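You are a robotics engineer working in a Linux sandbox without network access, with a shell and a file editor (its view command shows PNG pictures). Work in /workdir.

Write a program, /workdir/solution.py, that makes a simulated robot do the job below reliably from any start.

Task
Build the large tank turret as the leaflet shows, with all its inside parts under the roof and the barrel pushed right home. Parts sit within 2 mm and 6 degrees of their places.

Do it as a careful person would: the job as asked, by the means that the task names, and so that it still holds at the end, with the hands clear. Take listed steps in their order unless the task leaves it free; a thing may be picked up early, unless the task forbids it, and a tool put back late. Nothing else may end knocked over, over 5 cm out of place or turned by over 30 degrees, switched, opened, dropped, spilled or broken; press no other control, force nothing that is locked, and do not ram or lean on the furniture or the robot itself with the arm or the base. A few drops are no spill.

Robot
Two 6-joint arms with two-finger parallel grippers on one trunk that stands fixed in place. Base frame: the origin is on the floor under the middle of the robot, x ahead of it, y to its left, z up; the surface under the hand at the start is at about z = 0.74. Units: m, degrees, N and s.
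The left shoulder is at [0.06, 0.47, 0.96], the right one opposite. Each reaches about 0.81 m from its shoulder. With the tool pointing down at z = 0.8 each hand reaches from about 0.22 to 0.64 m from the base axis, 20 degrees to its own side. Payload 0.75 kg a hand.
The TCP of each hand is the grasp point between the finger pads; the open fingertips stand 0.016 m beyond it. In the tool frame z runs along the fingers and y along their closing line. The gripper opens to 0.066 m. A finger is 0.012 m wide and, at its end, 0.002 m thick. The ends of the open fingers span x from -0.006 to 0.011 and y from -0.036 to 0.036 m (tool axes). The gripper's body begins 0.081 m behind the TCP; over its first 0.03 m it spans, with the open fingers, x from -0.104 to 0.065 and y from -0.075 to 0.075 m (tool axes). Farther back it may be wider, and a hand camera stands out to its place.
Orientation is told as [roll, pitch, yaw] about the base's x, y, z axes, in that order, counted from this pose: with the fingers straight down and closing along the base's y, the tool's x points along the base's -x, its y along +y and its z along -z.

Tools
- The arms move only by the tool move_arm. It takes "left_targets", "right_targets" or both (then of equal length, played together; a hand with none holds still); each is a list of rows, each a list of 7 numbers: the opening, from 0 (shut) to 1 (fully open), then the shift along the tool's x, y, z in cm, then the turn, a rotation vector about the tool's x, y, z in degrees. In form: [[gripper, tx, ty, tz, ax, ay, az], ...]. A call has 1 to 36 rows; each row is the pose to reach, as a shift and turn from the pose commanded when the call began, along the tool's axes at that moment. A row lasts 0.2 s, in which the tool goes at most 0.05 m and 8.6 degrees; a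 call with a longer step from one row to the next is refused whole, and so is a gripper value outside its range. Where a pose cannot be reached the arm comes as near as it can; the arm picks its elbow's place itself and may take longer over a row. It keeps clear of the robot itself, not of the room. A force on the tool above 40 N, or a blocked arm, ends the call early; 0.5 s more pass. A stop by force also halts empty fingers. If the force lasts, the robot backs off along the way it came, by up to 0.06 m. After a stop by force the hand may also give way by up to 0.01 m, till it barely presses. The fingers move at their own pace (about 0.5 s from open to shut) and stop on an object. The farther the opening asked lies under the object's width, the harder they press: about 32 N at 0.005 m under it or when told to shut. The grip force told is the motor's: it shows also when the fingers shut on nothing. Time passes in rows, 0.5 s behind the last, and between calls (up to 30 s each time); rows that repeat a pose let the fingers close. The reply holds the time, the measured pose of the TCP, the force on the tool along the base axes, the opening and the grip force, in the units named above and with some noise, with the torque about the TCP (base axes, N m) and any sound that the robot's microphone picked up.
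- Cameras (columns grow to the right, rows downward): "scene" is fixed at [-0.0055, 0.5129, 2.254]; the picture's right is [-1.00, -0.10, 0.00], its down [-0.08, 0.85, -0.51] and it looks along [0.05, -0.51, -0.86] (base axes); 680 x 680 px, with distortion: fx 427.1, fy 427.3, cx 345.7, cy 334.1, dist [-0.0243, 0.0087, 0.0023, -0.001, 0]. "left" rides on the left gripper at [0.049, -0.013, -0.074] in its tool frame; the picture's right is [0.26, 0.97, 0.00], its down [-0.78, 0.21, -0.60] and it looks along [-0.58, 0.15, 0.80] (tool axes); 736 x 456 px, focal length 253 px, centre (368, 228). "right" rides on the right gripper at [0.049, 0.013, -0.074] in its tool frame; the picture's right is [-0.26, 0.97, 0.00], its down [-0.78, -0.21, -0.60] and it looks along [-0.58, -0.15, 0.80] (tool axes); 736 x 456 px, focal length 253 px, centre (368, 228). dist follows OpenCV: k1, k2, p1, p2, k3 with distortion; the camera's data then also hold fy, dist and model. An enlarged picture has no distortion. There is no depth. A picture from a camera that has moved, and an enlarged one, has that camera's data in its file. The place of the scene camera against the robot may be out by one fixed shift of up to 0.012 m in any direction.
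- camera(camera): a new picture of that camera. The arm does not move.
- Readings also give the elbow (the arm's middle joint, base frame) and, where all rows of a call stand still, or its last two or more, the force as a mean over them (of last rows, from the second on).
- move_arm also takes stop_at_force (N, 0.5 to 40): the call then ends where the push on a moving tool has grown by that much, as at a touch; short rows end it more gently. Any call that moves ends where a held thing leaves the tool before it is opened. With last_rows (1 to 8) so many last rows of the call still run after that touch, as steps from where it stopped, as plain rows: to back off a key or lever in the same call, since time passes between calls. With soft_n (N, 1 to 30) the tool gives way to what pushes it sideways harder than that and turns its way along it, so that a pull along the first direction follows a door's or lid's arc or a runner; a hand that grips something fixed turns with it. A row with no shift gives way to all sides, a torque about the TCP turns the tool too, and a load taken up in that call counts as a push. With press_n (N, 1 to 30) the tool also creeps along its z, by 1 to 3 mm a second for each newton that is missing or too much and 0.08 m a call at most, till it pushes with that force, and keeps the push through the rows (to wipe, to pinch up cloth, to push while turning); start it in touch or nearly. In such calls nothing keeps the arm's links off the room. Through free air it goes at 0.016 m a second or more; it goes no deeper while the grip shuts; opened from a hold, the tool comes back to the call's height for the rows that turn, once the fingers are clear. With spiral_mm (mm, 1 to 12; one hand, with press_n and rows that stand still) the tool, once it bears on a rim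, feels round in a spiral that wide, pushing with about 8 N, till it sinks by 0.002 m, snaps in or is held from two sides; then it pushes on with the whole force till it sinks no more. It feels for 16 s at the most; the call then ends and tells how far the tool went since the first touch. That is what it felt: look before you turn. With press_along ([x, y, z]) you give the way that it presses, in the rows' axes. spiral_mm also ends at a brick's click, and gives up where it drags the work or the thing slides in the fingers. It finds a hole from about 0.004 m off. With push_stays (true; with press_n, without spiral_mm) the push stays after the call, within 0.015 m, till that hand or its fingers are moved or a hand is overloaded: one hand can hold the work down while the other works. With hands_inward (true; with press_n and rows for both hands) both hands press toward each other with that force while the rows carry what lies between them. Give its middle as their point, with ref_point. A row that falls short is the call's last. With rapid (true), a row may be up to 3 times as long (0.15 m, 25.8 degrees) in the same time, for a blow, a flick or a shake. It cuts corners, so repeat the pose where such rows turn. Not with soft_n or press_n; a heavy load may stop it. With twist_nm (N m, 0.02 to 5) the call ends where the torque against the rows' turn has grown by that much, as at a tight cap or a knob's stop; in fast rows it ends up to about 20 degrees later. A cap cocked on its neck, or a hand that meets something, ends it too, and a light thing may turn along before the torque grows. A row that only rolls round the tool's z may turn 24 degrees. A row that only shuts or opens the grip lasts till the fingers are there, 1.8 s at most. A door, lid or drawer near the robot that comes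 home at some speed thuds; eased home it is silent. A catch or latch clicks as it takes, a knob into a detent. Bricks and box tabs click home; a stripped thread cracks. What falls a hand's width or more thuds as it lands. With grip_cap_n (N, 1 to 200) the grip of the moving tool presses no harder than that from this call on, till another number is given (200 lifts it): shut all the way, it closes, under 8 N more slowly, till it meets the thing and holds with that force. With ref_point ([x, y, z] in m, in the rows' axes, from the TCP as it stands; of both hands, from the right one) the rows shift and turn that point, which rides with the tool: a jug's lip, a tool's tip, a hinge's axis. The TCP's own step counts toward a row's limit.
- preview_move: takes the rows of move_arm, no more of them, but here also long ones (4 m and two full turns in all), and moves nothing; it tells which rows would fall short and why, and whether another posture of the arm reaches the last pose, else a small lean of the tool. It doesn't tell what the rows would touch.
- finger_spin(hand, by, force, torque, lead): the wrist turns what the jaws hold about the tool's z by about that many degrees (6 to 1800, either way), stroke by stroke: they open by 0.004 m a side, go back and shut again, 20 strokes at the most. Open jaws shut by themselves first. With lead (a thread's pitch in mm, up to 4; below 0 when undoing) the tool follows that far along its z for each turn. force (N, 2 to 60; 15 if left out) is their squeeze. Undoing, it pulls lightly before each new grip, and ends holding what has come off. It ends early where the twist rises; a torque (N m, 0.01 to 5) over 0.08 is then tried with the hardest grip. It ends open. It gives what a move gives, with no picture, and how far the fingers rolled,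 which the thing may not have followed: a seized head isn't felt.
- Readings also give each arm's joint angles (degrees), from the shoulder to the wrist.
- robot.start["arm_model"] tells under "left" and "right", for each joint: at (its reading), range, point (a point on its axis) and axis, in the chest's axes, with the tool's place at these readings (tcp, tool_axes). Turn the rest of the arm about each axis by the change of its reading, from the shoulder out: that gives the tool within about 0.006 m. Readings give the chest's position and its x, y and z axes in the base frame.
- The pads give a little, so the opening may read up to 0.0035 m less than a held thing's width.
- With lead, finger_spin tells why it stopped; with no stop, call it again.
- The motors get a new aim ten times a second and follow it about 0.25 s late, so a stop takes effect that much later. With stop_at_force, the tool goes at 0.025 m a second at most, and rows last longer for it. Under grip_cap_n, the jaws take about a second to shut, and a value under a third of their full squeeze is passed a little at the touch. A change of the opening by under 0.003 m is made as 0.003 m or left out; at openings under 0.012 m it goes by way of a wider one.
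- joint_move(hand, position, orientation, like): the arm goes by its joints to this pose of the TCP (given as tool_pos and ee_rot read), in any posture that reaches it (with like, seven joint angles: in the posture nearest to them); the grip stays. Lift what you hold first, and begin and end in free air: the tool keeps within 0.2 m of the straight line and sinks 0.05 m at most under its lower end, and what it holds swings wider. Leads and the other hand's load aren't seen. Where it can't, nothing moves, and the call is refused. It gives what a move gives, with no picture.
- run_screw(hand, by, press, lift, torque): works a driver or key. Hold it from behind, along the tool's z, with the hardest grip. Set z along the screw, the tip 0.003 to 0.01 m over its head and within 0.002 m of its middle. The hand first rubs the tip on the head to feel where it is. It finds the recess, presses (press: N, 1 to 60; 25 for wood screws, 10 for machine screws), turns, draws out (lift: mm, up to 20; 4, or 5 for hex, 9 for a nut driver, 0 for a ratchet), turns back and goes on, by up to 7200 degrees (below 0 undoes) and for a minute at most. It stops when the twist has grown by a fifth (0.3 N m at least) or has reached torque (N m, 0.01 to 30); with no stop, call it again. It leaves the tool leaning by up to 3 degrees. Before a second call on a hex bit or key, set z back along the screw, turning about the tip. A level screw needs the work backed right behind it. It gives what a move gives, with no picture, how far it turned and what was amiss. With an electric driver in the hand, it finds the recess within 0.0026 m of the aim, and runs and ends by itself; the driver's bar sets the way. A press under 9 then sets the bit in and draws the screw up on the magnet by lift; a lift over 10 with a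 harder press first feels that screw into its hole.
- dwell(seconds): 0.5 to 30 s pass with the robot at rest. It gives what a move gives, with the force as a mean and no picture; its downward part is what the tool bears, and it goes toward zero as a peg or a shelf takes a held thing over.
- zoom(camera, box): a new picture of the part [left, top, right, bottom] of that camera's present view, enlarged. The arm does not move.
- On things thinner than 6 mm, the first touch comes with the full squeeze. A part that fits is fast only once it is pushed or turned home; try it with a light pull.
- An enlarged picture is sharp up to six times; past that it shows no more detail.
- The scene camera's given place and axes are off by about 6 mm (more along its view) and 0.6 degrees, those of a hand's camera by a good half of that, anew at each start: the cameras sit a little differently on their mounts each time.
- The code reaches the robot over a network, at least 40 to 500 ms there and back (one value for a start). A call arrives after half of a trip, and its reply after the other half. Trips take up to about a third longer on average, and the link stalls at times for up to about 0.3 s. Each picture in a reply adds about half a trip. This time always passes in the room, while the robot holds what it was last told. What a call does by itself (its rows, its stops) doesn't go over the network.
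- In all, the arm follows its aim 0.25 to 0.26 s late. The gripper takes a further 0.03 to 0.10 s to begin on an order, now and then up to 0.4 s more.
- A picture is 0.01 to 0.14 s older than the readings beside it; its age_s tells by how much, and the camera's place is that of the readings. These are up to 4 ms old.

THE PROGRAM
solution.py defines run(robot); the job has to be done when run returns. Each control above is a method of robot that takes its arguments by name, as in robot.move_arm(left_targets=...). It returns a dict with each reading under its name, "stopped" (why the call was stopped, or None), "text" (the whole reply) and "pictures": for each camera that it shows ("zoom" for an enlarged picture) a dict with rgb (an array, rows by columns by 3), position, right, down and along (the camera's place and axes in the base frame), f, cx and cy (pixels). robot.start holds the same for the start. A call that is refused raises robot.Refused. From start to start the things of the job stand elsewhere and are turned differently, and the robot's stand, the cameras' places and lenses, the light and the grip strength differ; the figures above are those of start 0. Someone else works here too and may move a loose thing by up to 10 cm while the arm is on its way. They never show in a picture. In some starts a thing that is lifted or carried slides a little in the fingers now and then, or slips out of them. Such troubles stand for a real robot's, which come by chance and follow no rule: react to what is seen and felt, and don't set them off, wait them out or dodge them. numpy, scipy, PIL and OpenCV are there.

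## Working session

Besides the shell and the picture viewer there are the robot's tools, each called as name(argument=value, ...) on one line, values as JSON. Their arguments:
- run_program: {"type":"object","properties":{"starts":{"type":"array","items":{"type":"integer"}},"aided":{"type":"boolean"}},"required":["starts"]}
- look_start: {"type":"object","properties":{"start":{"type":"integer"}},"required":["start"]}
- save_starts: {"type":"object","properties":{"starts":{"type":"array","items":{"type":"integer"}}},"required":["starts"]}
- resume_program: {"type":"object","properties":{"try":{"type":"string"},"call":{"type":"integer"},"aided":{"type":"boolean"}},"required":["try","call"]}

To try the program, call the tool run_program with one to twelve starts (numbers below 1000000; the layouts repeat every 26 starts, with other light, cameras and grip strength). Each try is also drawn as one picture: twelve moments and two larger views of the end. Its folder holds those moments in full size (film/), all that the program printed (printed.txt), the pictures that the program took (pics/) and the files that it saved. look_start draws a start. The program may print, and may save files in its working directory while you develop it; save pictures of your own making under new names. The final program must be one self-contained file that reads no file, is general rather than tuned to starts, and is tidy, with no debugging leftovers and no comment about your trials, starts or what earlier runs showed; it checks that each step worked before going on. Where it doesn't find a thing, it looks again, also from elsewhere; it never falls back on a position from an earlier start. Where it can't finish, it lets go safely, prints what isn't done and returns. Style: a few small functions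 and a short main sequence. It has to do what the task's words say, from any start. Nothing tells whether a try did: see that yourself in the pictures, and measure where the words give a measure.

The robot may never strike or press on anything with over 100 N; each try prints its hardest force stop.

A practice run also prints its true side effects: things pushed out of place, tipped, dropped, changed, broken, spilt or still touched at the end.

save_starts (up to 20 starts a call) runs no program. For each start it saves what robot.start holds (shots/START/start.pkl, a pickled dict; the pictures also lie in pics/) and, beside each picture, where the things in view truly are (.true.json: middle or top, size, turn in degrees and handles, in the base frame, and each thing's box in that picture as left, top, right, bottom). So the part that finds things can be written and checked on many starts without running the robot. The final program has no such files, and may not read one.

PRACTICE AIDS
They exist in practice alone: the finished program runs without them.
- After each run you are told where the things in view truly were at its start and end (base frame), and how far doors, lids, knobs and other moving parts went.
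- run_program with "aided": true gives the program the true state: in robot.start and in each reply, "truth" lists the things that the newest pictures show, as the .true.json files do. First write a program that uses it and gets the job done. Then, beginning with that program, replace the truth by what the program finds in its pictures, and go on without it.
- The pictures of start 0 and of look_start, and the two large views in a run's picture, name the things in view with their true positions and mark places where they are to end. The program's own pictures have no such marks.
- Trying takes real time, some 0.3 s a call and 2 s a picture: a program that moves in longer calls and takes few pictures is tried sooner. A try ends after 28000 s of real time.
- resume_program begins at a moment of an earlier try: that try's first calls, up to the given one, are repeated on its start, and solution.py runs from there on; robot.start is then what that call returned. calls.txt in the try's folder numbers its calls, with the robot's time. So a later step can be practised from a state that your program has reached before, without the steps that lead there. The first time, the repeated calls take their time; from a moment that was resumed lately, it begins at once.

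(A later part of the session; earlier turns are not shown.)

```bash
cd /workdir; cat src/e_scene.py src/e_scene2.py
```

```text
# ---------------------------------------------------------------- finding the parts

CELL = 2
PLAN = lattice(600, CELL).reshape(601, 601, 3)[160:450]  # points of the board's plane, in the board's frame
# How far a fit may move a thing: degrees about the base axes, and millimetres along them.
RESTING, LEANING, STANDING = [.4, .4, 30, 30, 30, .4], [10, 10, 30, 30, 30, 4], [.3, .3, 2, 3, 3, .7]
HELD, SLID, SEATED = [.2, .2, .3, .3, .3, .2], [9, 9, 9, 4, 4, 4], [3, 3, 3, 1, 1, 1]


def stamp(mesh, T, size):
    """The outline of a mesh from above, as a square picture round its middle."""
    image = np.zeros((2 * size + 1,) * 2, 'u1')
    corners = apply(T, mesh.corners) - apply(T, mesh.middle)
    return cv2.fillConvexPoly(image, cv2.convexHull(np.round(corners[:, 1::-1] / CELL + size).astype('i4')), 1)


class Chart:
    """The heights of some placed meshes and of the table under them, by the square millimetre."""

    def __init__(self, table, things):
        self.heights = {0: np.full((900, 1500), table, 'f4')}
        faces = np.concatenate([apply(T, mesh.faces) for mesh, T in things])
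        for face in faces[np.argsort(faces[..., 2].max(1))]:
            cv2.fillConvexPoly(self.heights[0], np.stack(self.cells(face)[::-1], 1), face[:, 2].max())

    @staticmethod
    def cells(points):
        return np.clip(points[..., 0] + .5, 0, 899).astype('i4'), np.clip(points[..., 1] + 750.5, 0, 1499).astype('i4')

    def under(self, points, margin=0):
        """The greatest height within a margin of each point; with a margin below zero, the least."""
        if margin not in self.heights:
            disc = cv2.getStructuringElement(cv2.MORPH_ELLIPSE, (2 * abs(margin) + 1,) * 2)
            self.heights[margin] = (cv2.dilate if margin > 0 else cv2.erode)(self.heights[0], disc)
        return self.heights[margin][self.cells(points)]

    def lift(self, points, margin=0):
        """How far a body of points has to rise to stand on what is under it."""
        return (self.under(points, margin) - points[..., 2]).max(-1)


class Scene:
    """The board and what is known of the parts that are not yet built in."""

    def __init__(self, board, parts):
        self.board, self.parts = board, list(parts)
        self.ground = Chart(board[2, 3] + TABLE - BOARD_TOP, [(BOARD, board)])

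    def chart(self, *without, more=()):
        things = [(part.mesh, part.pose) for part in self.known() if part not in without]
        return Chart(self.board[2, 3] + TABLE - BOARD_TOP, [(BOARD, self.board), (LEAFLET, self.board), (TRUNK, np.eye(4)), *things, *more])

    def grounded(self, part, T):
        """The pose raised or lowered till the part touches the board or the table."""
        return shift(z=self.ground.lift(apply(T, part.points), -2)) @ T

    def lying(self, part, spot, attitude):
        return self.grounded(part, shift(*spot[:2]) @ attitude @ shift(*-part.mesh.middle))

    def slope(self, spot, reach):
        """The axis about which a thing would tip off the board's edge here, or None if the edge is out of reach."""
        place = apply(inv(self.board), spot)[:2]
        beyond = np.abs(place) - BOARD_HALF
        if abs(beyond.max()) < reach:
            return np.cross(Z, self.board[:3, beyond.argmax()] * np.sign(place[beyond.argmax()]))

    def likeliest(self, part, pictures, tried):
        """The spot and heading at which a part's colours and outline stand out best."""
        points = apply(self.board, PLAN + [0, 0, 12])
        shown, weight = 0, 1e-3
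        for picture in pictures:
            colours, uv = picture.colours(1), picture.project(points)
            maps = np.dstack([np.max([likeness(colours, paint) for paint in paints], 0) for paints in (part.colours, [WOOD, BLUE])])
            for x0, x1, y0, y1, z in FITTINGS:
                picture.cover(box(x0, x1, y0, y1, 0, z, WOOD, self.board)[0].reshape(-1, 3), 0, maps, (0, 1))
            for other in self.known():
                picture.cover(apply(other.pose, other.mesh.corners), 3, maps, (0, 1))
            steep = (sample(picture.clear, uv) * unit(picture.camera[:3, 3] - points)[..., 2] ** 6)[..., None]
            shown, weight = shown + steep * sample(maps, uv), weight + steep
        own, ground = np.moveaxis(shown / weight, 2, 0).astype('f4')
        size, peaks = int(part.mesh.radius / CELL) + 8, []
        own *= cv2.morphologyEx(ground, cv2.MORPH_CLOSE, np.ones((size + 20,) * 2))  # leaves out mats, leaflet and floor
        allowed = self.chart(*self.parts).under(points) < points[..., 2] + 170
        for spot in tried:
            allowed &= norm(points - spot, axis=-1) > 20
        for heading in np.arange(0, 180, 500 / part.mesh.radius):
            inner = stamp(part.mesh, turn(Z, heading) @ part.rests[0], size)
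            outer = cv2.dilate(inner, np.ones((13, 13))) - cv2.dilate(inner, np.ones((5, 5)))
            scores = cv2.filter2D(own, -1, inner / inner.sum() - outer / outer.sum()) * allowed
            peaks.append((scores.max(), heading, scores.argmax()))
        _, heading, cell = max(peaks)
        return points.reshape(-1, 3)[cell], heading

    def known(self):
        return [part for part in self.parts if part.pose is not None]

    def on_turret(self, part, T):
        turret = self.parts[0]
        return part is not turret and turret.pose is not None and Chart(0, [(turret.mesh, turret.pose)]).under(apply(T, part.points), -2).max() > 0

    def refit(self, part, T, pictures):
        """Fits a loose part to pictures, standing as it can on the board, on the table or on the edge between them."""
        others = [(p.mesh, p.pose) for p in self.near(T, part)]

        def fitted(P, freedom):
            for reaches in ((5, 2.5), (2.5, 1.5)):
                P, score = fit(part.mesh, self.grounded(part, P), pictures, freedom, reaches, others, 300)
            return P, score

        flat = fitted(part.laid_flat(T), RESTING)
        if self.on_turret(part, T):
            return best([flat, fit(part.mesh, T, pictures, SLID, others=others)])
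        if np.ptp(self.ground.under(apply(T, part.points), -2)) == 0 and flat[1] > .4:
            return flat
        leaning = fitted(T, LEANING)
        return leaning if leaning[1] > 1.1 * flat[1] else flat

    def near(self, T, part):
        middle = apply(T, part.mesh.middle)
        return [p for p in self.known() if p is not part
                and norm(apply(p.pose, p.mesh.middle) - middle) < p.mesh.radius + part.mesh.radius + 20]

    def identify(self, part, pictures, spot, heading):
        """The pose near a spot in which a part fits the pictures best, and its score. The first picture is the close one."""
        axis, found = self.slope(spot, part.mesh.radius), []
        large = part.mesh.radius > LARGE
        tips = [np.eye(4)] + ([] if axis is None or large else [turn(axis, 15), turn(axis, 30)])
        for rest, tip in itertools.product(part.rests, tips):
            headings = np.arange(0, 360 / (part.turns if abs(rest[2, 2]) > .999 else 1), 15)
            for a in heading + np.r_[-6:7:2, 174:187:2] if large else headings:
                T = self.lying(part, spot, tip @ turn(Z, a) @ rest)
                found.append(slide(part.mesh, T, pictures[0], lattice(16 + part.mesh.radius / 8, 2), 1.5))
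        fits = [self.refit(part, T, pictures) for T, _ in sorted(found, key=lambda pair: -pair[1])[:8]]
        return best((T, score * (1 if T[2, :3] @ part.rests[0][2, :3] > .75 else .85)) for T, score in fits)  # upright is likelier


# ---------------------------------------------------------------- planning

MOVE_COST, SLACK, ROBOT_FRONT = 4, 5, 250
SPOTS = lattice(380, 10)[np.abs(lattice(380, 10)[:, 0] + 15) < 115]  # where things may be set down, in the board's frame


def awkwardness(arm, part, poses, chart):
    """What each grip costs an arm at each of some poses of a part; infinite where it cannot be had."""
    tools = (poses[:, None] @ part.grips).reshape(-1, 4, 4)
    costs, usable = np.full(len(tools), np.inf), np.flatnonzero(tools[:, 2, 2] < -.55)
    if len(usable):
        spare = np.minimum(arm.spare(tools[usable]), arm.spare(shift(z=50) @ tools[usable]))
        usable, spare = usable[spare > 3], spare[spare > 3]
        grip = usable % len(part.grips)
        points = apply_each(tools[usable].astype('f4'), hand_points(part.widths + SLACK).astype('f4')[grip])
        costs[usable] = part.costs[grip] + 5 * (1 + tools[usable, 2, 2]) + 12 / spare
        for margin, penalty in ((0, np.inf), (2, 1.5), (5, .5)):
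            costs[usable] += np.where(chart.lift(points, margin) > -margin / 2 - .5, penalty, 0)
    return costs.reshape(len(poses), len(part.grips))


def stopovers(scene, arms, part, chart):
    """Poses in which a part could lie free on the board: near each arm, and between them."""
    spots, poses = apply(scene.board, SPOTS), []
    far = np.array([norm(spots[:, :2] - arm.shoulder[:2], axis=1) for arm in arms])
    for rest in part.rests[:2]:
        for heading in np.arange(0, 360 / (part.turns if rest[2, 2] > .999 else 1), 22.5):
            T = turn(Z, heading) @ rest @ shift(*-part.mesh.middle)
            T = shift(z=-apply(T, part.points)[:, 2].min()) @ T
            points = spots[:, None] + apply(T, part.points)
            free = (chart.under(points, 6) < spots[0, 2] + 1).all(1) & (chart.lift(points) > -1)
            free &= (chart.under(points, -8) > spots[0, 2] - 1).mean(1) > (.7 if part.mesh is ROOF else .9)
            crowded = sum(35 * (chart.under(points, margin).max(1) > spots[0, 2] + 11) for margin in (14, 28))
            for distance in (*np.abs(far - 440), far.max(0)) if free.any() else ():
                poses.append(shift(*spots[np.where(free, distance + crowded, np.inf).argmin()]) @ T)
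    return np.array(poses).reshape(-1, 4, 4)


def first_move(start, stops, goals):
    """Of the cheapest way to a goal, the first grip and the index of the pose to go to among stops and goals.

    Each argument holds the costs of all grips, a row for each pose."""
    costs = np.r_[stops, 1.5 * goals]
    to_go = np.r_[np.full(len(stops), np.inf), np.zeros(len(goals))]
    for _ in range(3):
        to_go = np.minimum(to_go, ((to_go[:, None] + costs).min(0) + costs).min(1) + MOVE_COST)
    totals = start + to_go[:, None] + costs
    index, grip = np.unravel_index(totals.argmin(), totals.shape)
    return grip, index, totals.min()


def plan(scene, arms, part, goals, fitters, reserved=()):
    """The arm, the grip and the pose for a part's next move, and whether that pose is one of the goals.

    With no goals, any upright pose clear of what is reserved will do."""
    chart = scene.chart(part)

    def costs(poses, able=arms):
        return np.hstack([awkwardness(arm, part, poses, chart) + (0 if arm in able else np.inf) for arm in arms])

    stops = stopovers(scene, arms, part, scene.chart(part, more=reserved))
    if goals is None:
        goals = stops[np.abs(stops[:, 2, :3] @ part.rests[0][2, :3]) > .99]
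    start, ends = costs(part.pose[None]), costs(goals, fitters)
    if (start + ends).min() < MOVE_COST:
        stops = stops[:1]
    grip, index, total = first_move(start, costs(stops), ends)
    note('plan', part=part.name, total=total)
    if not np.isfinite(total):
        raise Trouble(f'there is no way to take the {part.name}')
    return arms[grip // len(part.grips)], grip % len(part.grips), np.r_[stops, goals][index], index >= len(stops)


def in_the_way(scene, arms, site):
    """The loose parts that lie where the turret is to stand, or so near it that they would be hard to take."""
    def cost(part, *more):
        chart = scene.chart(part, scene.parts[0], more=more)
        return min(awkwardness(arm, part, part.pose[None], chart).min() for arm in arms)

    taken = Chart(0, [(SITE, site)])
    return [part for part in scene.known()[1:]
            if taken.under(apply(part.pose, part.points)).max() > 0 or cost(part, (SITE, site)) > cost(part) + 2]


def can_clear(scene, arms, part, site):
    try:
        return plan(scene, arms, part, None, arms, [(SITE, site)])
    except Trouble:
        return False


def choose_site(scene, arms):
    """A pose for the shell where the left hand reaches all of it from above and the right hand can push the barrel in."""
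    sites = np.array([scene.board @ shift(*spot) @ turn(Z, heading) for spot in SPOTS[SPOTS[:, 0] > -110] for heading in range(-130, -59, 10)])
    costs = sum(np.maximum(norm(apply_each(sites, np.array([[x, 0, 0]]))[:, 0, :2] - arm.shoulder[:2], axis=1) - easy, 0) ** 2 / 400
                for arm, x, easy in ((arms[0], 115, 480), (arms[0], 0, 460), (arms[1], 170, 590)))
    costs[sites[:, 0, 3] + 370 * sites[:, 0, 0] < ROBOT_FRONT] = np.inf
    sites, costs = sites[np.argsort(costs)[:3000]], np.sort(costs)[:3000]
    turret = SHELL.joined(Mesh(rod(9, 0, 255, GREEN)), BORE).points(10)
    costs[scene.ground.lift(apply_each(sites, turret), 4) > .5] = np.inf
    covers = {part: Chart(0, [(part.mesh, part.pose)]).under(apply_each(sites, SITE.points(10) * [1, 1, 0]), 5).max(1) > 0
              for part in scene.known()[1:]}
    costs += sum(covered * (8 if part.mesh is ROOF else 3) for part, covered in covers.items())
    for _ in range(12):
        site = sites[costs.argmin()]
        stuck = [part for part in in_the_way(scene, arms, site) if not can_clear(scene, arms, part, site)]
        if not stuck:
            break
        costs += 6 * covers[stuck[0]] + 30 * (norm(sites[:, :2, 3] - site[:2, 3], axis=1) < 25)
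    note('site', cost=costs.min())
    return site
```

```bash
cd /workdir; cat src/f_bench.py; cat dev/x_build.py dev/logger.py dev/mk.sh
```

```text
# ---------------------------------------------------------------- the work

# Poses of the left hand (mirrored for the right) that show the table: x, y, z, heading, lean, roll. The first is the parking pose.
SURVEY = [(260, 380, 970, 0, 0, 0), (400, 340, 970, 0, 12, 0), (480, 300, 970, -10, 26, 0), (460, 100, 970, 0, 25, 0),
          (290, 110, 970, -10, 0, 0), (400, 130, 900, -90, 5, -15), (400, 260, 900, 70, 0, 15)]
SEARCH_ORDER = ['roof', 'shell', 'barrel', 'cupola', 'wide hatch', 'mantlet', 'small hatch', 'breech', 'seat', 'rack', 'radio']
BACKING = hand(-92.5, 0, 26, 0, 20) @ shift(1.4, 0, -FINGERTIP)
TRIES = [(0, 0), (0, 0), (1.5, 0), (-1.5, 0), (0, 1.5), (0, -1.5)]  # where a part is offered to its place


def survey_poses(arm):
    return [hand(x, y * arm.sign, z, heading * arm.sign, lean, roll * arm.sign) for x, y, z, heading, lean, roll in SURVEY]


def heading_of(part, T):
    R = T @ inv(part.rests[0])
    return np.degrees(np.arctan2(R[1, 0], R[0, 0]))


def backed(T, distance):
    """A tool pose drawn back upward, without sweeping the fingers sideways."""
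    return shift(*distance * unit(Z - T[2, 1] * T[:3, 1])) @ T


class Bench:
    """Both arms at work in the scene."""

    def __init__(self, robot):
        self.arms, self.parts = [Arm(robot, side) for side in ('left', 'right')], kit()
        self.turret, self.reserved = self.parts[0], []
        self.scene = self.busy = None

    def fly(self, arm, T):
        """Takes a hand, and its load, over all that is known to stand on the way."""
        if self.scene is None:
            return arm.travel(T)
        chart, points = self.scene.chart(arm.load), hand_points(arm.opening)
        if arm.load:
            points = np.r_[points, apply(arm.held, arm.load.points)]

        def lifts(way):
            swept = apply_each(way, points)
            return np.maximum(chart.lift(swept, 14) + 15, self.scene.board[2, 3] + 45 - swept[..., 2].min(1))

        arm.travel(T, lifts)

    def park(self, arm):
        self.fly(arm, survey_poses(arm)[0])

    def use(self, arm):
        """Opens a hand for work, and parks the other one."""
        if self.busy not in (arm, None):
            self.park(self.busy)
        self.busy = arm
        arm.set_grip(FULL_OPEN)

    def survey(self):
        pictures = []
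        for arm in self.arms:
            self.use(arm)
            for T in survey_poses(arm):
                self.fly(arm, T)
                pictures.append(arm.look())
        return pictures

    def begin(self):
        for arm in self.arms:
            arm.jump(survey_poses(arm)[0])
        pictures = self.survey()
        self.scene = Scene(calibrate(self.arms, pictures), self.parts)
        self.search(pictures)

    def close_look(self, point, size):
        arm = min(self.arms, key=lambda a: norm(point - a.shoulder) - 30 * (a is self.busy))
        self.use(arm)
        self.fly(arm, arm.viewpoint(point))
        return arm.look(point, size)

    def search(self, pictures):
        """Finds the parts whose place is not known: picks likely spots in the pictures and looks at each from near."""
        for part in sorted(self.scene.parts, key=lambda p: SEARCH_ORDER.index(p.name)):
            tried = []
            while part.pose is None and len(tried) < 4:
                spot, heading = self.scene.likeliest(part, pictures, tried)
                views = [self.close_look(spot, part.mesh.radius + 25)] + pictures
                rivals = {p.name: p for p in self.scene.parts if p.pose is None and abs(p.mesh.radius - part.mesh.radius) < 20
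                          and (GREEN in p.colours) == (GREEN in part.colours)}
                found = {p: self.scene.identify(p, views, spot, heading) for p in rivals.values()}
                winner = max(found, key=lambda p: found[p][1])
                note('search', part=part.name, spot=spot, heading=heading, best=winner.name, T=found[winner][0], score=found[winner][1])
                if found[winner][1] > .22:
                    winner.pose = found[winner][0]
                else:
                    tried.append(spot)

    def pick(self, arm, part, k):
        """Looks at a part from just above and takes it with grip k, unless it lies otherwise than was planned for."""
        grip, width, planned = part.grips[k], part.widths[k], part.pose
        self.use(arm)
        self.fly(arm, backed(planned @ grip, 48))
        middle = apply(planned, part.mesh.middle)
        picture = arm.look(middle, part.mesh.radius + 20)
        T, score = self.scene.refit(part, planned, [picture])
        if score < .3:
            T, score = best([(T, score), self.scene.identify(part, [picture], middle, heading_of(part, planned))])
        note('pick', part=part.name, was=part.pose, T=T, score=score, grip=grip)
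        part.pose = T if score > .22 else None
        if part.pose is None:
            raise Trouble(f'the {part.name} is no longer where it was')
        chart = self.scene.chart(part)
        if gap(planned, T, 20) > (3 if np.isinf(awkwardness(arm, part, T[None], chart)[0, k]) else 12):
            return False
        openings = width + np.arange(16, SLACK - 1, -1)
        free = chart.lift(apply(T @ grip, hand_points(openings)), 2) < 0
        arm.set_grip(openings[np.argmax(free | (openings == openings[-1]))])
        for distance in (14, 0):
            arm.glide(backed(T @ grip, distance), 6, learn=distance > 0)
            arm.settle(backed(T @ grip, distance), 1)
        arm.set_grip(0)
        miss = inv(T @ grip) @ arm.tool
        note('gripped', opening=arm.opening, width=width, miss=miss)
        if not -4.5 < arm.opening - width < 2:
            part.costs[k] += 1
            raise Trouble(f'the fingers did not close on the {part.name}')
        arm.load, arm.held = part, inv(grip @ motion(np.r_[rotation_vector(miss) * Y, miss[:3, 3] * (X + Z)]))
        return True

    def sight(self, arm):
        """Takes a picture to see how the load sits in the hand."""
        part, picture = arm.load, arm.look()
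        others = [(p.mesh, p.pose) for p in self.scene.near(picture.tool @ arm.held, part)]
        (T, score), (slid, better) = (fit(part.mesh, picture.tool @ arm.held, [picture], freedom, reaches, others)
                                      for freedom, reaches in ((HELD, (2.5, 1.5, 1)), (SLID, (7, 4, 2, 1))))
        if better > 1.2 * score:
            T, score = slid, better
        note('sight', part=part.name, was=picture.tool @ arm.held, T=T, score=score, opening=arm.opening)
        if score < .1:
            raise Trouble(f'the {part.name} has slipped')
        arm.held = inv(picture.tool) @ T
        return picture

    def watch(self, picture, others=()):
        """Follows the turret, which stands loose on the board; returns whether the picture shows it."""
        turret = self.turret
        start = self.scene.grounded(turret, turret.laid_flat(turret.pose))
        T, score = fit(turret.mesh, start, [picture], STANDING, (5, 2.5, 1.2), others, 1200)
        if score < .35:
            moved, _ = best(slide(turret.mesh, start @ turn(Z, a), picture, lattice(24, 2), 1.5, others, 600) for a in range(-12, 13, 2))
            T, score = best([(T, score), fit(turret.mesh, moved, [picture], STANDING, (5, 2.5, 1.2), others, 1200)])
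        note('watch', was=turret.pose, T=T, score=score)
        if score > .27:
            turret.pose = T
        return score > .27

    def need_turret(self, picture, others=()):
        if not self.watch(picture, others):
            self.turret.pose = None
            raise Trouble('the turret is no longer where it was')
        return True

    def sight_both(self, arm):
        """Sees how the load sits in the hand and where the turret stands, unless the roof hides it."""
        picture = self.sight(arm)
        if arm.load.mesh is not ROOF:
            self.need_turret(picture, [(arm.load.mesh, picture.tool @ arm.held)])

    def release(self, arm):
        arm.load.pose, arm.load = arm.tool @ arm.held, None
        arm.set_grip(arm.opening + SLACK + 2.5)
        arm.glide(backed(arm.tool, 12), 3, learn=False)
        arm.glide(backed(arm.tool, 40))

    def put_down(self, arm, T, look=True):
        self.fly(arm, shift(z=12) @ T @ inv(arm.held))
        if look:
            self.sight(arm)
        arm.glide(shift(z=4) @ T @ inv(arm.held), 4)
        arm.settle(shift(z=4) @ T @ inv(arm.held), 1)
        arm.work_in(T @ inv(arm.held))
        self.release(arm)

    def fetch(self, part, goals, fitters):
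        """Moves a part by stopovers till a hand holds it in a grip that suits a goal; returns that arm and goal."""
        for _ in range(10):
            arm, k, T, final = plan(self.scene, self.arms, part, goals, fitters, self.reserved)
            if self.pick(arm, part, k):
                if final:
                    return arm, T
                self.put_down(arm, T)
        raise Trouble(f'the {part.name} does not come to lie well')

    def aim(self, arm, place, back):
        """The tool's pose with its load that far short of a place in the turret."""
        return self.turret.pose @ place @ shift(z=back) @ inv(arm.held)

    def insert(self, arm, place):
        """Brings the load over its place by sight and works it home."""
        part = arm.load
        high = max(part.sink + 12, 60 - place[2, 3])
        self.fly(arm, self.aim(arm, place, high))
        self.sight_both(arm)
        arm.settle(self.aim(arm, place, high), 1)
        for offset in TRIES:
            offered = shift(*offset) @ place
            arm.glide(self.aim(arm, offered, part.sink + 3), 5)
            self.sight_both(arm)
            arm.settle(self.aim(arm, offered, part.sink + 2), .6, arm.held[:3, 3])
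            short = arm.work_in(self.aim(arm, offered, 0), min(2, 70 / part.mesh.radius))
            note('insert', part=part.name, short=short)
            if short < 2.2:
                return self.release(arm)
        raise Trouble(f'the {part.name} does not go in')

    def back_up(self, arm):
        """Sets the fingertips of a hand against the turret's rear wall."""
        arm.set_grip(22)
        self.fly(arm, self.turret.pose @ shift(-8, 0, 45) @ BACKING)
        self.watch(arm.look())
        arm.glide(self.turret.pose @ shift(-6) @ BACKING, 6)
        arm.glide(self.turret.pose @ BACKING, 2)
        arm.settle(self.turret.pose @ BACKING, 1)

    def shove(self, arm, other, place):
        """Pushes the barrel in till the other hand has given way; returns how far it stays short."""
        rest, back, given, way = other.tool, arm.load.sink, 0, -self.turret.pose[:3, 0]
        while given < 9 and back > -25:
            back -= 4
            T = shift(z=-1.5 * (back < 5)) @ self.aim(arm, place, back)  # a little low, to keep the mantlet down
            arm.glide(T, 2, learn=False)
            if given > 1.5:
                arm.wiggle(T, .7)
            other.read(arm.reply)
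            given = (other.tool - rest)[:3, 3] @ way
            note('shove', back=back, given=given, short=back + given + (T - arm.tool)[:3, 3] @ way, off=(arm.tool - T)[:3, 3])
        self.turret.pose = shift(*given * way) @ self.turret.pose
        return back + given + (T - arm.tool)[:3, 3] @ way

    def push_home(self, arm, place):
        """Slides the barrel into the mantlet, against the left hand."""
        left, sink = self.arms[0], arm.load.sink
        if gap(arm.tool, self.aim(arm, place, 10), 0) > 20:
            self.fly(arm, self.aim(arm, place, sink + 15))
        for _ in range(3):
            self.back_up(left)
            self.sight_both(arm)
            arm.glide(self.aim(arm, place, sink + 5), 3)
            self.sight_both(arm)
            arm.settle(self.aim(arm, place, sink + 2), .7, apply(arm.held, -sink * Z), self.turret.pose[:3, 0])
            short = self.shove(arm, left, place)
            left.glide(self.turret.pose @ shift(-8) @ BACKING, 3, learn=False)
            self.park(left)
            if short < 4:
                return self.release(arm)
            arm.glide(self.aim(arm, place, sink + 15), 3, learn=False)
        raise Trouble('the barrel does not go in')

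    def check(self, arm, part, place):
        """Looks whether a part sits in its place, if need be from a second side."""
        arm.set_grip(FULL_OPEN)
        pictures, turret = [arm.look()], self.turret
        for watch, freedom in ((self.watch, SEATED), (self.need_turret, SLID)):
            if watch(pictures[-1], [(part.mesh, part.pose)]):
                goal = turret.pose @ place
                T, score = fit(part.mesh, goal, pictures, freedom, (4, 2, 1.2), [(turret.mesh, turret.pose)])
                off = inv(goal) @ T
                note('check', part=part.name, was=goal, T=T, score=score)
                if score > .2 and norm(off[:3, 3]) < 2 and norm(rotation_vector(off)[:2 if part.turns > 6 else 3]) < 5:
                    return
            if len(pictures) == 1:
                pictures.append(self.close_look(apply(turret.pose, place[:3, 3] / 2), 110))
        T, score = best([(T, score), self.scene.refit(part, part.pose, pictures)])
        part.pose = T if score > .24 else None
        raise Trouble(f'the {part.name} is not in its place')

    def build_in(self, part):
        if part.mesh is ROOF:
            self.need_turret(self.close_look(self.turret.pose[:3, 3], 110))
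        goals = self.turret.pose @ part.places
        arm, T = self.fetch(part, goals, self.arms[1:] if part.mesh is BARREL else self.arms[:1])
        place = inv(self.turret.pose) @ T
        (self.push_home if part.mesh is BARREL else self.insert)(arm, place)
        self.check(arm, part, place)
        self.turret.mesh = self.turret.mesh.joined(part.mesh, place)
        self.scene.parts.remove(part)

    def set_up_shell(self, shell):
        """Takes the shell out of its cradle, to where the hands reach into it."""
        site = choose_site(self.scene, self.arms)
        self.reserved = [(SITE, site)]
        for part in in_the_way(self.scene, self.arms, site):
            self.put_down(*self.fetch(part, None, self.arms))
        self.put_down(*self.fetch(shell, site[None], self.arms))

    def let_go(self):
        """Puts back what a hand still holds, and parks both arms."""
        for arm in self.arms:
            if arm.load:
                arm.set_grip(0)
                if arm.opening < 2:
                    arm.load.pose, arm.load = None, None
            if arm.grip == 0 and not arm.load:
                arm.set_grip(arm.opening + SLACK)
            self.park(arm)
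            arm.jump(survey_poses(arm)[0])
            if arm.load:
                self.put_down(arm, arm.load.pose, look=False)
                self.park(arm)
        self.busy = None

    def persist(self, step, part):
        """Does a step with a part; after trouble, lets go, finds what is lost and tries again."""
        for attempt in range(6):
            try:
                if attempt:
                    self.let_go()
                for _ in range(2):
                    if part.pose is None or self.turret.pose is None:
                        self.search(self.survey())
                if part.pose is None or self.turret.pose is None:
                    break
                return step(part)
            except Trouble as trouble:
                print(f'{part.name}: {trouble}')
                note('trouble', text=str(trouble))
        raise Trouble(f'gave up on the {part.name}')


def run(robot):
    bench = restore(robot) if 'restore' in globals() else Bench(Spy(robot))
    try:
        if not bench.scene:
            bench.begin()
            checkpoint(bench, 'shell')
        if not bench.reserved:
            bench.persist(bench.set_up_shell, bench.turret)
        for part in bench.scene.parts[1:]:
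            note('part', part=part.name, call=bench.arms[0].robot.calls); checkpoint(bench, part.name)
            bench.persist(bench.build_in, part)
        bench.let_go()
    except Trouble as trouble:
        print(trouble)
        bench.let_go()
    finally:
        save(bench, robot)
    print([p.name for p in bench.scene.parts[1:]], round(time.process_time()))


import pickle, time
np.set_printoptions(legacy='1.25', suppress=True, precision=1, linewidth=200)
LOG = []


def note(what, **k):
    LOG.append((what, copy.deepcopy(k)))


class Spy:
    "passes calls on, and keeps pictures, readings and truth"
    def __init__(s, robot): s.robot, s.start, s.Refused, s.calls = robot, robot.start, robot.Refused, 0
    def __getattr__(s, name):
        def call(**k):
            r = getattr(s.robot, name)(**k); s.calls += 1
            if name in ('move_arm', 'joint_move'):
                extra = [l for l in r['text'].split('\n') if not l.startswith(('time_s', 'left_', 'right_', 'chest'))]
                if extra or r['stopped']: note('said', call=s.calls, text=extra, stopped=r['stopped'])
            if 'truth' in r and r.get('pictures'): LOG.append(('truth', r['truth']))
            return r
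        return call


_init = Picture.__init__
def _logged(self, arm, data):
    _init(self, arm, data); self.index = sum(e[0] == 'picture' for e in LOG)
    d = dict(data); d['rgb'] = cv2.imencode('.png', data['rgb'])[1]
    LOG.append(('picture', dict(side=arm.side, data=d, reply={k: v for k, v in arm.reply.items() if k not in ('pictures', 'truth', 'arm_model')}, call=getattr(arm.robot, 'calls', 0))))
Picture.__init__ = _logged


def save(bench, robot):
    cal = bench.scene and (bench.scene.board, [(a.offsets, a.mount, a.balance, None) for a in bench.arms])
    pickle.dump(dict(start=robot.start, log=LOG, cal=cal), open('log.pkl', 'wb'))


def checkpoint(bench, name):
    arms = [{k: v for k, v in vars(a).items() if k not in ('robot', 'reply', 'load')} for a in bench.arms]
    note('state', name=name, call=bench.arms[0].robot.calls, arms=arms, board=bench.scene.board, busy=bench.arms.index(bench.busy) if bench.busy else 0,
         poses=[p.pose for p in bench.parts], loose=[p in bench.scene.parts for p in bench.parts], site=bench.reserved[0][1] if bench.reserved else None)


_follow = Arm.follow
def _logged_follow(self, path, learn=True):
    before, sag, play = self.joints, self.sag.copy(), self.play.copy()
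    _follow(self, path, learn)
    note('follow', side=self.side, before=before, aim=np.array(path[-1]), after=self.joints, sag=sag, play=play, n=len(path), learn=learn)
Arm.follow = _logged_follow


_send = Arm.send
def _logged_send(self, rows):
    _send(self, rows)
    note('sent', side=self.side, command=self.inverse(self.command) + self.offsets, joints=self.joints, sag=self.sag * self.strain(self.joints), opening=self.opening,
         wrench=self.reply[self.side + '_wrist_force'] + self.reply[self.side + '_ft_torque'], time=self.reply['time_s'])
Arm.send = _logged_send
#!/bin/bash
# usage: mk.sh file... : concatenates into solution.py
cd /workdir; cat "$@" > solution.py; python3 -c "import ast;ast.parse(open('solution.py').read())" && wc -l solution.py
```

```bash
cd /workdir/dev; cat events.py view.py env.py t_search.py resume.py; python3 events.py ../runs/031/*11* 2>/dev/null | head -40; ls ../runs/031 ../runs | head -60
```

```text
"one line per part and all that was unusual"
from env import *
K={p.name:p for p in kit()}
def d(k,m=np.zeros(3)): return norm(apply(k['T'],m)-apply(k['was'],m)),norm(rotation_vector(k['T']@inv(k['was'])))
for f in sys.argv[1:]:
    L=pickle.load(open(f+'/log.pkl','rb')); i=-1; out=f.split('/')[-1]+':'; 
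    for w,k in L['log']:
        if w=='picture': i+=1
        elif w=='part': out+=f"\n  {k['part']}@{k['call']}:"
        elif w=='site': out+=f" site{k['cost']:.0f}"
        elif w=='search' and k['score']<.3: out+=f" search#{i}({k['part']}>{k['best']} {k['score']:.2f})"
        elif w in('pick','sight','check'):
            a,b=d(k,K[k['part']].mesh.middle); b*=K[k['part']].turns<10
            if w=='pick': out+=' P' if k['part'] in out.split('\n')[-1][:14] else ' P('+k['part']+')'
            if a>(1.3 if w=='check' else 4) or b>(3 if w=='check' else 5) or k['score']<.28: out+=f" {w}#{i}[{a:.1f}mm {b:.0f}deg s{k['score']:.2f}]"
        elif w=='watch':
            a,b=d(k)
            if (a>3 or k['score']<.3) and k['score']>0: out+=f" watch#{i}[{a:.0f}mm s{k['score']:.2f}]"
        elif w=='wiggle': out+='w'
        elif w=='insert': out+=f" I{k['short']:.1f} "
        elif w=='shove': out+=f" {k['short']:.0f}/{k['given']:.0f}"
        elif w=='trouble': out+=f" !!#{i} {k['text'][:75]}!!"
    print(out)
"view.py run size index... : crops round the noted part, with the noted fits"
from env import *
K={p.name:p for p in kit()}
f=sys.argv[1]; half=float(sys.argv[2]); arms,pics,notes,B=load_log(f); ims=[]
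def crop(p,items,centre,half,px=int(os.environ.get("PX",480))):
    c=p.project(centre); r=half*p.scale(centre); s=px/(2*r); M=np.array([[s,0,px/2-s*(c[0]-.5)-.5],[0,s,px/2-s*(c[1]-.5)-.5]])
    im=cv2.warpAffine((255*(p.rgb/255)**.65).astype('u1'),M,(px,px),flags=cv2.INTER_CUBIC)
    for j,(mesh,T) in enumerate(items):
        P=p.contour(mesh,T,int(os.environ.get("N",900)) if mesh.radius>60 else 300,[o for k,o in enumerate(items) if k!=j])[0]
        for u,v in ((p.project(P)-c)*s+px/2):
            if 0<=u<px and 0<=v<px: cv2.circle(im,(int(u),int(v)),1,[(255,0,255),(255,255,0)][j%2],-1)
    return im
for i in map(int,sys.argv[3:]):
    items=[]; turret=SHELL; c=None
    for what,k,j in notes:
        if what=='check' and j<i: turret=turret.joined(K[k['part']].mesh,inv(last)@k['was'])
        if what=='watch': last=k['T']
        if j!=i: continue
        if what=='watch': items.append((turret,k['T']))
        if what in('pick','sight','check','search'):
            m=K[k.get('best',k['part'])].mesh; items.insert(0,(m,k['T'])); c=apply(k['T'],m.middle*(0 if m is BARREL and what!='pick' else 1))
    if c is None: c=apply(pics[i].tool,np.array([0,0,30.]))
    ims.append(crop(pics[i],items,c,half)); cv2.putText(ims[-1],str(i),(5,20),0,.7,(255,0,0),2)
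tile(ims,min(1500//len(ims[0]),len(ims)))
import sys,os,pickle,glob,time,json; sys.path.insert(0,'/workdir/dev')
for f in sorted(glob.glob('/workdir/src/*.py')): exec(compile(open(f).read(),f,'exec'))
from PIL import Image
from layouts import SHORT
np.set_printoptions(suppress=True,precision=2,linewidth=200)
class R_: pass
def load_survey(f):
    L=pickle.load(open(f,'rb')); r=R_(); r.start=L['start']; arms=[Arm(r,s) for s in ('left','right')]; pics=[]; T={}
    for s,reply,v in L['views']:
        a=arms[s=='right']; a.read(reply); pics.append(Picture(a,v['pictures'][s]))
        t=v['truth']
        for x in t['things'] if isinstance(t,dict) else t: T[SHORT.get(x['name'],x['name']),tuple(x['centre'])]=x
    return arms,pics,[(k[0],x) for k,x in T.items()]
def plan_view(p,B,xr=(260,-220),yr=(500,-500),res=1,z=0):
    P=np.stack([*np.meshgrid(np.arange(xr[0],xr[1],-res),np.arange(yr[0],yr[1],-res),indexing='ij')],-1); P=apply(B,np.dstack([P,0*P[...,0]+z]))
    uv=p.project(P); return sample(p.rgb,uv), sample(p.clear,uv)*unit(p.camera[:3,3]-P)[...,2]
def overlay(p,items,scale=1,crop=None,gamma=.7):
    im=cv2.resize((255*(p.rgb/255)**gamma).astype('u1'),None,fx=scale,fy=scale,interpolation=cv2.INTER_AREA if scale<1 else cv2.INTER_CUBIC)
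    for mesh,T,*o in items:
        P=p.contour(mesh,T,500,*o)[0]
        for u,v in (p.project(P)*scale).astype(int): im[v,u]=(255,0,255)
    return im
def tile(ims,cols,out='/workdir/pics/sheet.png'):
    ims=list(ims)
    while len(ims)%cols: ims.append(0*ims[0])
    Image.fromarray(np.vstack([np.hstack(ims[k:k+cols]) for k in range(0,len(ims),cols)])).save(out)
def calibrated(f):
    arms,pics,T=load_survey(f); B,cal=pickle.load(open('/workdir/dev/cal.pkl','rb'))[f]
    for a,c in zip(arms,cal): a.offsets,a.mount,a.balance=c
    for p in pics: p.locate()
    return arms,pics,T,B
NAME={'small':'small hatch','wide':'wide hatch'}
def truth_pose(part,x):
    "pose from the truth, for upright parts"
    R=turn(Z,x['yaw'])@(part.rests[0] if part.name=='barrel' or (part.name=='mantlet' and x['tilt']>8) else np.eye(4))
    return shift(*np.array(x['centre'])*1000)@R@shift(*-part.mesh.middle)
def load_log(f):
    "arms, pictures, notes, truths of a logged run"
    L=pickle.load(open(f if f.endswith('.pkl') else f+'/log.pkl','rb')); r=R_(); r.start=L['start']; arms=[Arm(r,s) for s in ('left','right')]
    B=None
    if L.get('cal'):
        B=L['cal'][0]
        for a,c in zip(arms,L['cal'][1]): a.offsets,a.mount,a.balance,a.told_mount=c
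    pics=[]; notes=[]; truth=None
    for what,k in L['log']:
        if what=='picture':
            a=arms[k['side']=='right']; a.read(k['reply']); d=dict(k['data']); d['rgb']=cv2.imdecode(d['rgb'],1); p=Picture(a,d); p.truth=truth; p.call=k['call']; pics.append(p)
            if 'mount' in k and len(pics)>14: a.offsets,a.mount=k['offsets'],k['mount']; p.locate()
        elif what=='truth': truth=[(NAME.get(SHORT.get(x['name']),SHORT.get(x['name'],x['name'])),x) for x in (k['things'] if isinstance(k,dict) else k)]
        else: notes.append((what,k,len(pics)-1))
    return arms,pics,notes,B
def all_truth(pics):
    T={}
    for p in pics:
        for n,x in p.truth or []:
            if 'centre' in x: T[n,tuple(x['centre'])]=x
    return [(k[0],x) for k,x in T.items()]
NOTES=[]
def note(what,**k): NOTES.append((what,k))
def truth_scene(n):
    "scene from the saved truth of a layout (tilts guessed)"
    from layouts import things
    r=R_(); r.start=pickle.load(open(f'/workdir/shots/{n}/start.pkl','rb')); arms=[Arm(r,s) for s in ('left','right')]
    T={}
    for cam in ('scene','left','right'):
        for x in json.load(open(f'/workdir/shots/{n}/pics/000_{cam}.true.json'))['things']:
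            if 'centre' in x: k=SHORT.get(x['name'],x['name']); T[NAME.get(k,k),tuple(x['centre'])]=x
    T=[(k[0],x) for k,x in T.items()]
    b=[x for k,x in T if k=='board'][0]; parts=kit(); S=Scene(shift(1000*b['centre'][0],1000*b['centre'][1],748)@turn(Z,b['yaw']+90),parts)
    for k,x in T:
        for p in parts:
            if p.name==k and p.pose is None:
                rest=p.rests[0 if k=='barrel' else 2 if x['tilt']>120 else 1 if x['tilt']>60 else 0]
                p.pose=S.lying(p,1000*np.array(x['centre']),turn(Z,x['yaw'])@rest); break
    return arms,S
from env import *
K={p.name:p for p in kit()}
for f in sys.argv[1:]:
    arms,pics,notes,B=load_log(f); T=all_truth(pics[:14]); ims=[]
    off=B[:3,3]-1000*np.array([x for n,x in T if n=='board'][0]['centre']); off[2]=0
    print(f,off)
    for what,k,i in notes:
        if what!='search': continue
        part=K[k['best']]; c=apply(k['T'],part.mesh.middle)-off
        n,x=min([(n,x) for n,x in T if n in K],key=lambda t:norm(1000*np.array(t[1]['centre'])[:2]-c[:2]))
        tilt=np.degrees(np.arccos(k['T'][2,2])); yaw=np.degrees(np.arctan2(k['T'][1,0],k['T'][0,0]))
        print(f"  {k['part']:12s}->{k['best']:12s} {k['score']:.2f} true {n:12s} d {c-1000*np.array(x['centre'])} tilt {tilt:.0f}/{x['tilt']} yaw {yaw:.0f}/{x['yaw']}")
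        ims.append(cv2.resize(overlay(pics[i],[(part.mesh,k['T'])]),(490,304),interpolation=cv2.INTER_AREA))
    tile(ims,4)
"resume.py run name xfile : builds a solution that restores the state saved before part `name` (seat2 for the second seat)"
import sys,pickle,base64,glob,os
run,name,x=sys.argv[1:4]
L=pickle.load(open(f'/workdir/runs/{run}/log.pkl','rb'))
S=[k for w,k in L['log'] if w=='state' and k['name']==name.rstrip('2')][-1 if name.endswith('2') else 0]
code=f'''

import base64
STATE = pickle.loads(base64.b64decode({base64.b64encode(pickle.dumps(S))!r}))
FIRST = pickle.loads(base64.b64decode({base64.b64encode(pickle.dumps({s:{k:v for k,v in d.items() if k!='rgb'} for s,d in L['start']['pictures'].items()}))!r}))


def restore(robot):
    robot.start = dict(robot.start, pictures={{s: dict(d, rgb=np.zeros((456, 736, 3), 'u1')) for s, d in FIRST.items()}})
    spy = Spy(robot); spy.calls = STATE['call']; bench = Bench(spy)
    for a, v in zip(bench.arms, STATE['arms']):
        vars(a).update(v)
    bench.scene = Scene(STATE['board'], bench.parts); bench.busy = bench.arms[STATE['busy']]
    if STATE['site'] is not None: bench.reserved = [(SITE, STATE['site'])]
    for p, T, loose in zip(bench.parts, STATE['poses'], STATE['loose']):
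        p.pose = T
        if not loose:
            rel = inv(bench.turret.pose) @ T
            bench.turret.mesh = bench.turret.mesh.joined(p.mesh, min(p.places, key=lambda P: gap(P, rel))); bench.scene.parts.remove(p)
    return bench
'''
open('/tmp/restore.py','w').write(code)
os.system(f'/workdir/dev/mk.sh src/*.py dev/logger.py /tmp/restore.py dev/{x}.py'); print('call',S['call'])
../runs:
003_start0
004_start0
005_start0
006_start10
007_start10
008_start10
009_start10
010_start10
011_start1
011_start2
011_start4
012_start1
013_start3
014_start3
015_start3
016_start1
016_start13
016_start19
016_start2
016_start22
016_start25
016_start5
016_start6
017_start0
017_start22
017_start5
017_start6
018_start2
019_start2
020_start2
021_start2
022_start2
023_start2
024_start2
025_start2
026_start2
027_start2
027_start21
028_start13
028_start2
028_start21
028_start5
029_start21
030_start13
031_start11
031_start13
031_start19
031_start2
031_start21
031_start22
031_start5
031_start6ls: cannot access '../runs/031': No such file or directory
```

```bash
cd /workdir/dev; cat ../runs/031_start11/printed.txt | head; python3 t_search.py ../runs/031_start11
```

```text
gave up on the shell
['rack', 'radio', 'seat', 'seat', 'breech', 'mantlet', 'roof', 'small hatch', 'cupola', 'wide hatch', 'barrel'] 100
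../runs/031_start11 [-2.7   3.31  0.  ]
  roof        ->roof         0.39 true roof         d [-3.73  2.35 -1.96] tilt 1/0 yaw 62/62.0
  shell       ->shell        0.18 true shell        d [-4.58  2.8   4.54] tilt 2/0 yaw -89/-90.0
  shell       ->shell        0.15 true shell        d [-5.57  4.    4.36] tilt 3/0 yaw -83/-90.0
  shell       ->shell        0.10 true shell        d [ 5.21 27.79  8.09] tilt 1/0 yaw 66/-90.0
  shell       ->shell        0.10 true shell        d [11.41  5.39  8.  ] tilt 1/0 yaw -118/-90.0
  barrel      ->barrel       0.56 true barrel       d [ 1.18 -1.22 -1.66] tilt 90/0 yaw 69/-90.0
  cupola      ->wide hatch   0.45 true wide hatch   d [ 2.99 -1.08 -0.66] tilt 0/0 yaw -1/68.0
  cupola      ->cupola       0.41 true cupola       d [ 3.7  -1.39 -1.65] tilt 16/16 yaw 48/-70.0
  mantlet     ->mantlet      0.41 true mantlet      d [ 1.51 -1.3  -1.58] tilt 16/16 yaw 171/171.0
  small hatch ->small hatch  0.45 true small hatch  d [ 2.93 -1.63 -2.1 ] tilt 1/5 yaw 73/-106.0
  breech      ->breech       0.44 true breech       d [-0.58 -0.87 -0.59] tilt 0/0 yaw 140/140.0
  seat        ->seat         0.43 true seat         d [-4.54  1.38 -1.66] tilt 0/0 yaw -4/-110.0
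  seat        ->seat         0.38 true seat         d [ 0.45 -0.22 -1.59] tilt 0/0 yaw -2/-64.0
  rack        ->rack         0.31 true rack         d [-0.21 -0.48 -1.64] tilt 1/0 yaw 9/8.0
  radio       ->radio        0.41 true radio        d [-0.8  -0.2  -1.01] tilt 1/0 yaw 141/-40.0
  shell       ->shell        0.16 true shell        d [-0.91  2.98  3.63] tilt 1/0 yaw -90/-90.0
  shell       ->shell        0.14 true shell        d [-6.95  5.76  5.92] tilt 2/0 yaw -83/-90.0
  shell       ->shell        0.09 true shell        d [14.44  2.2   6.17] tilt 1/0 yaw -115/-90.0
  shell       ->shell        0.09 true shell        d [-10.52  -1.89   8.8 ] tilt 1/0 yaw -117/-90.0
  shell       ->shell        0.17 true shell        d [-4.93  2.47  4.33] tilt 1/0 yaw -89/-90.0
  shell       ->shell        0.12 true shell        d [-0.31 -0.86  5.56] tilt 2/0 yaw -81/-90.0
  shell       ->shell        0.09 true shell        d [ 5.05 28.47  6.15] tilt 2/0 yaw 66/-90.0
  shell       ->shell        0.09 true shell        d [-10.54  -1.95   8.82] tilt 2/0 yaw -117/-90.0
```

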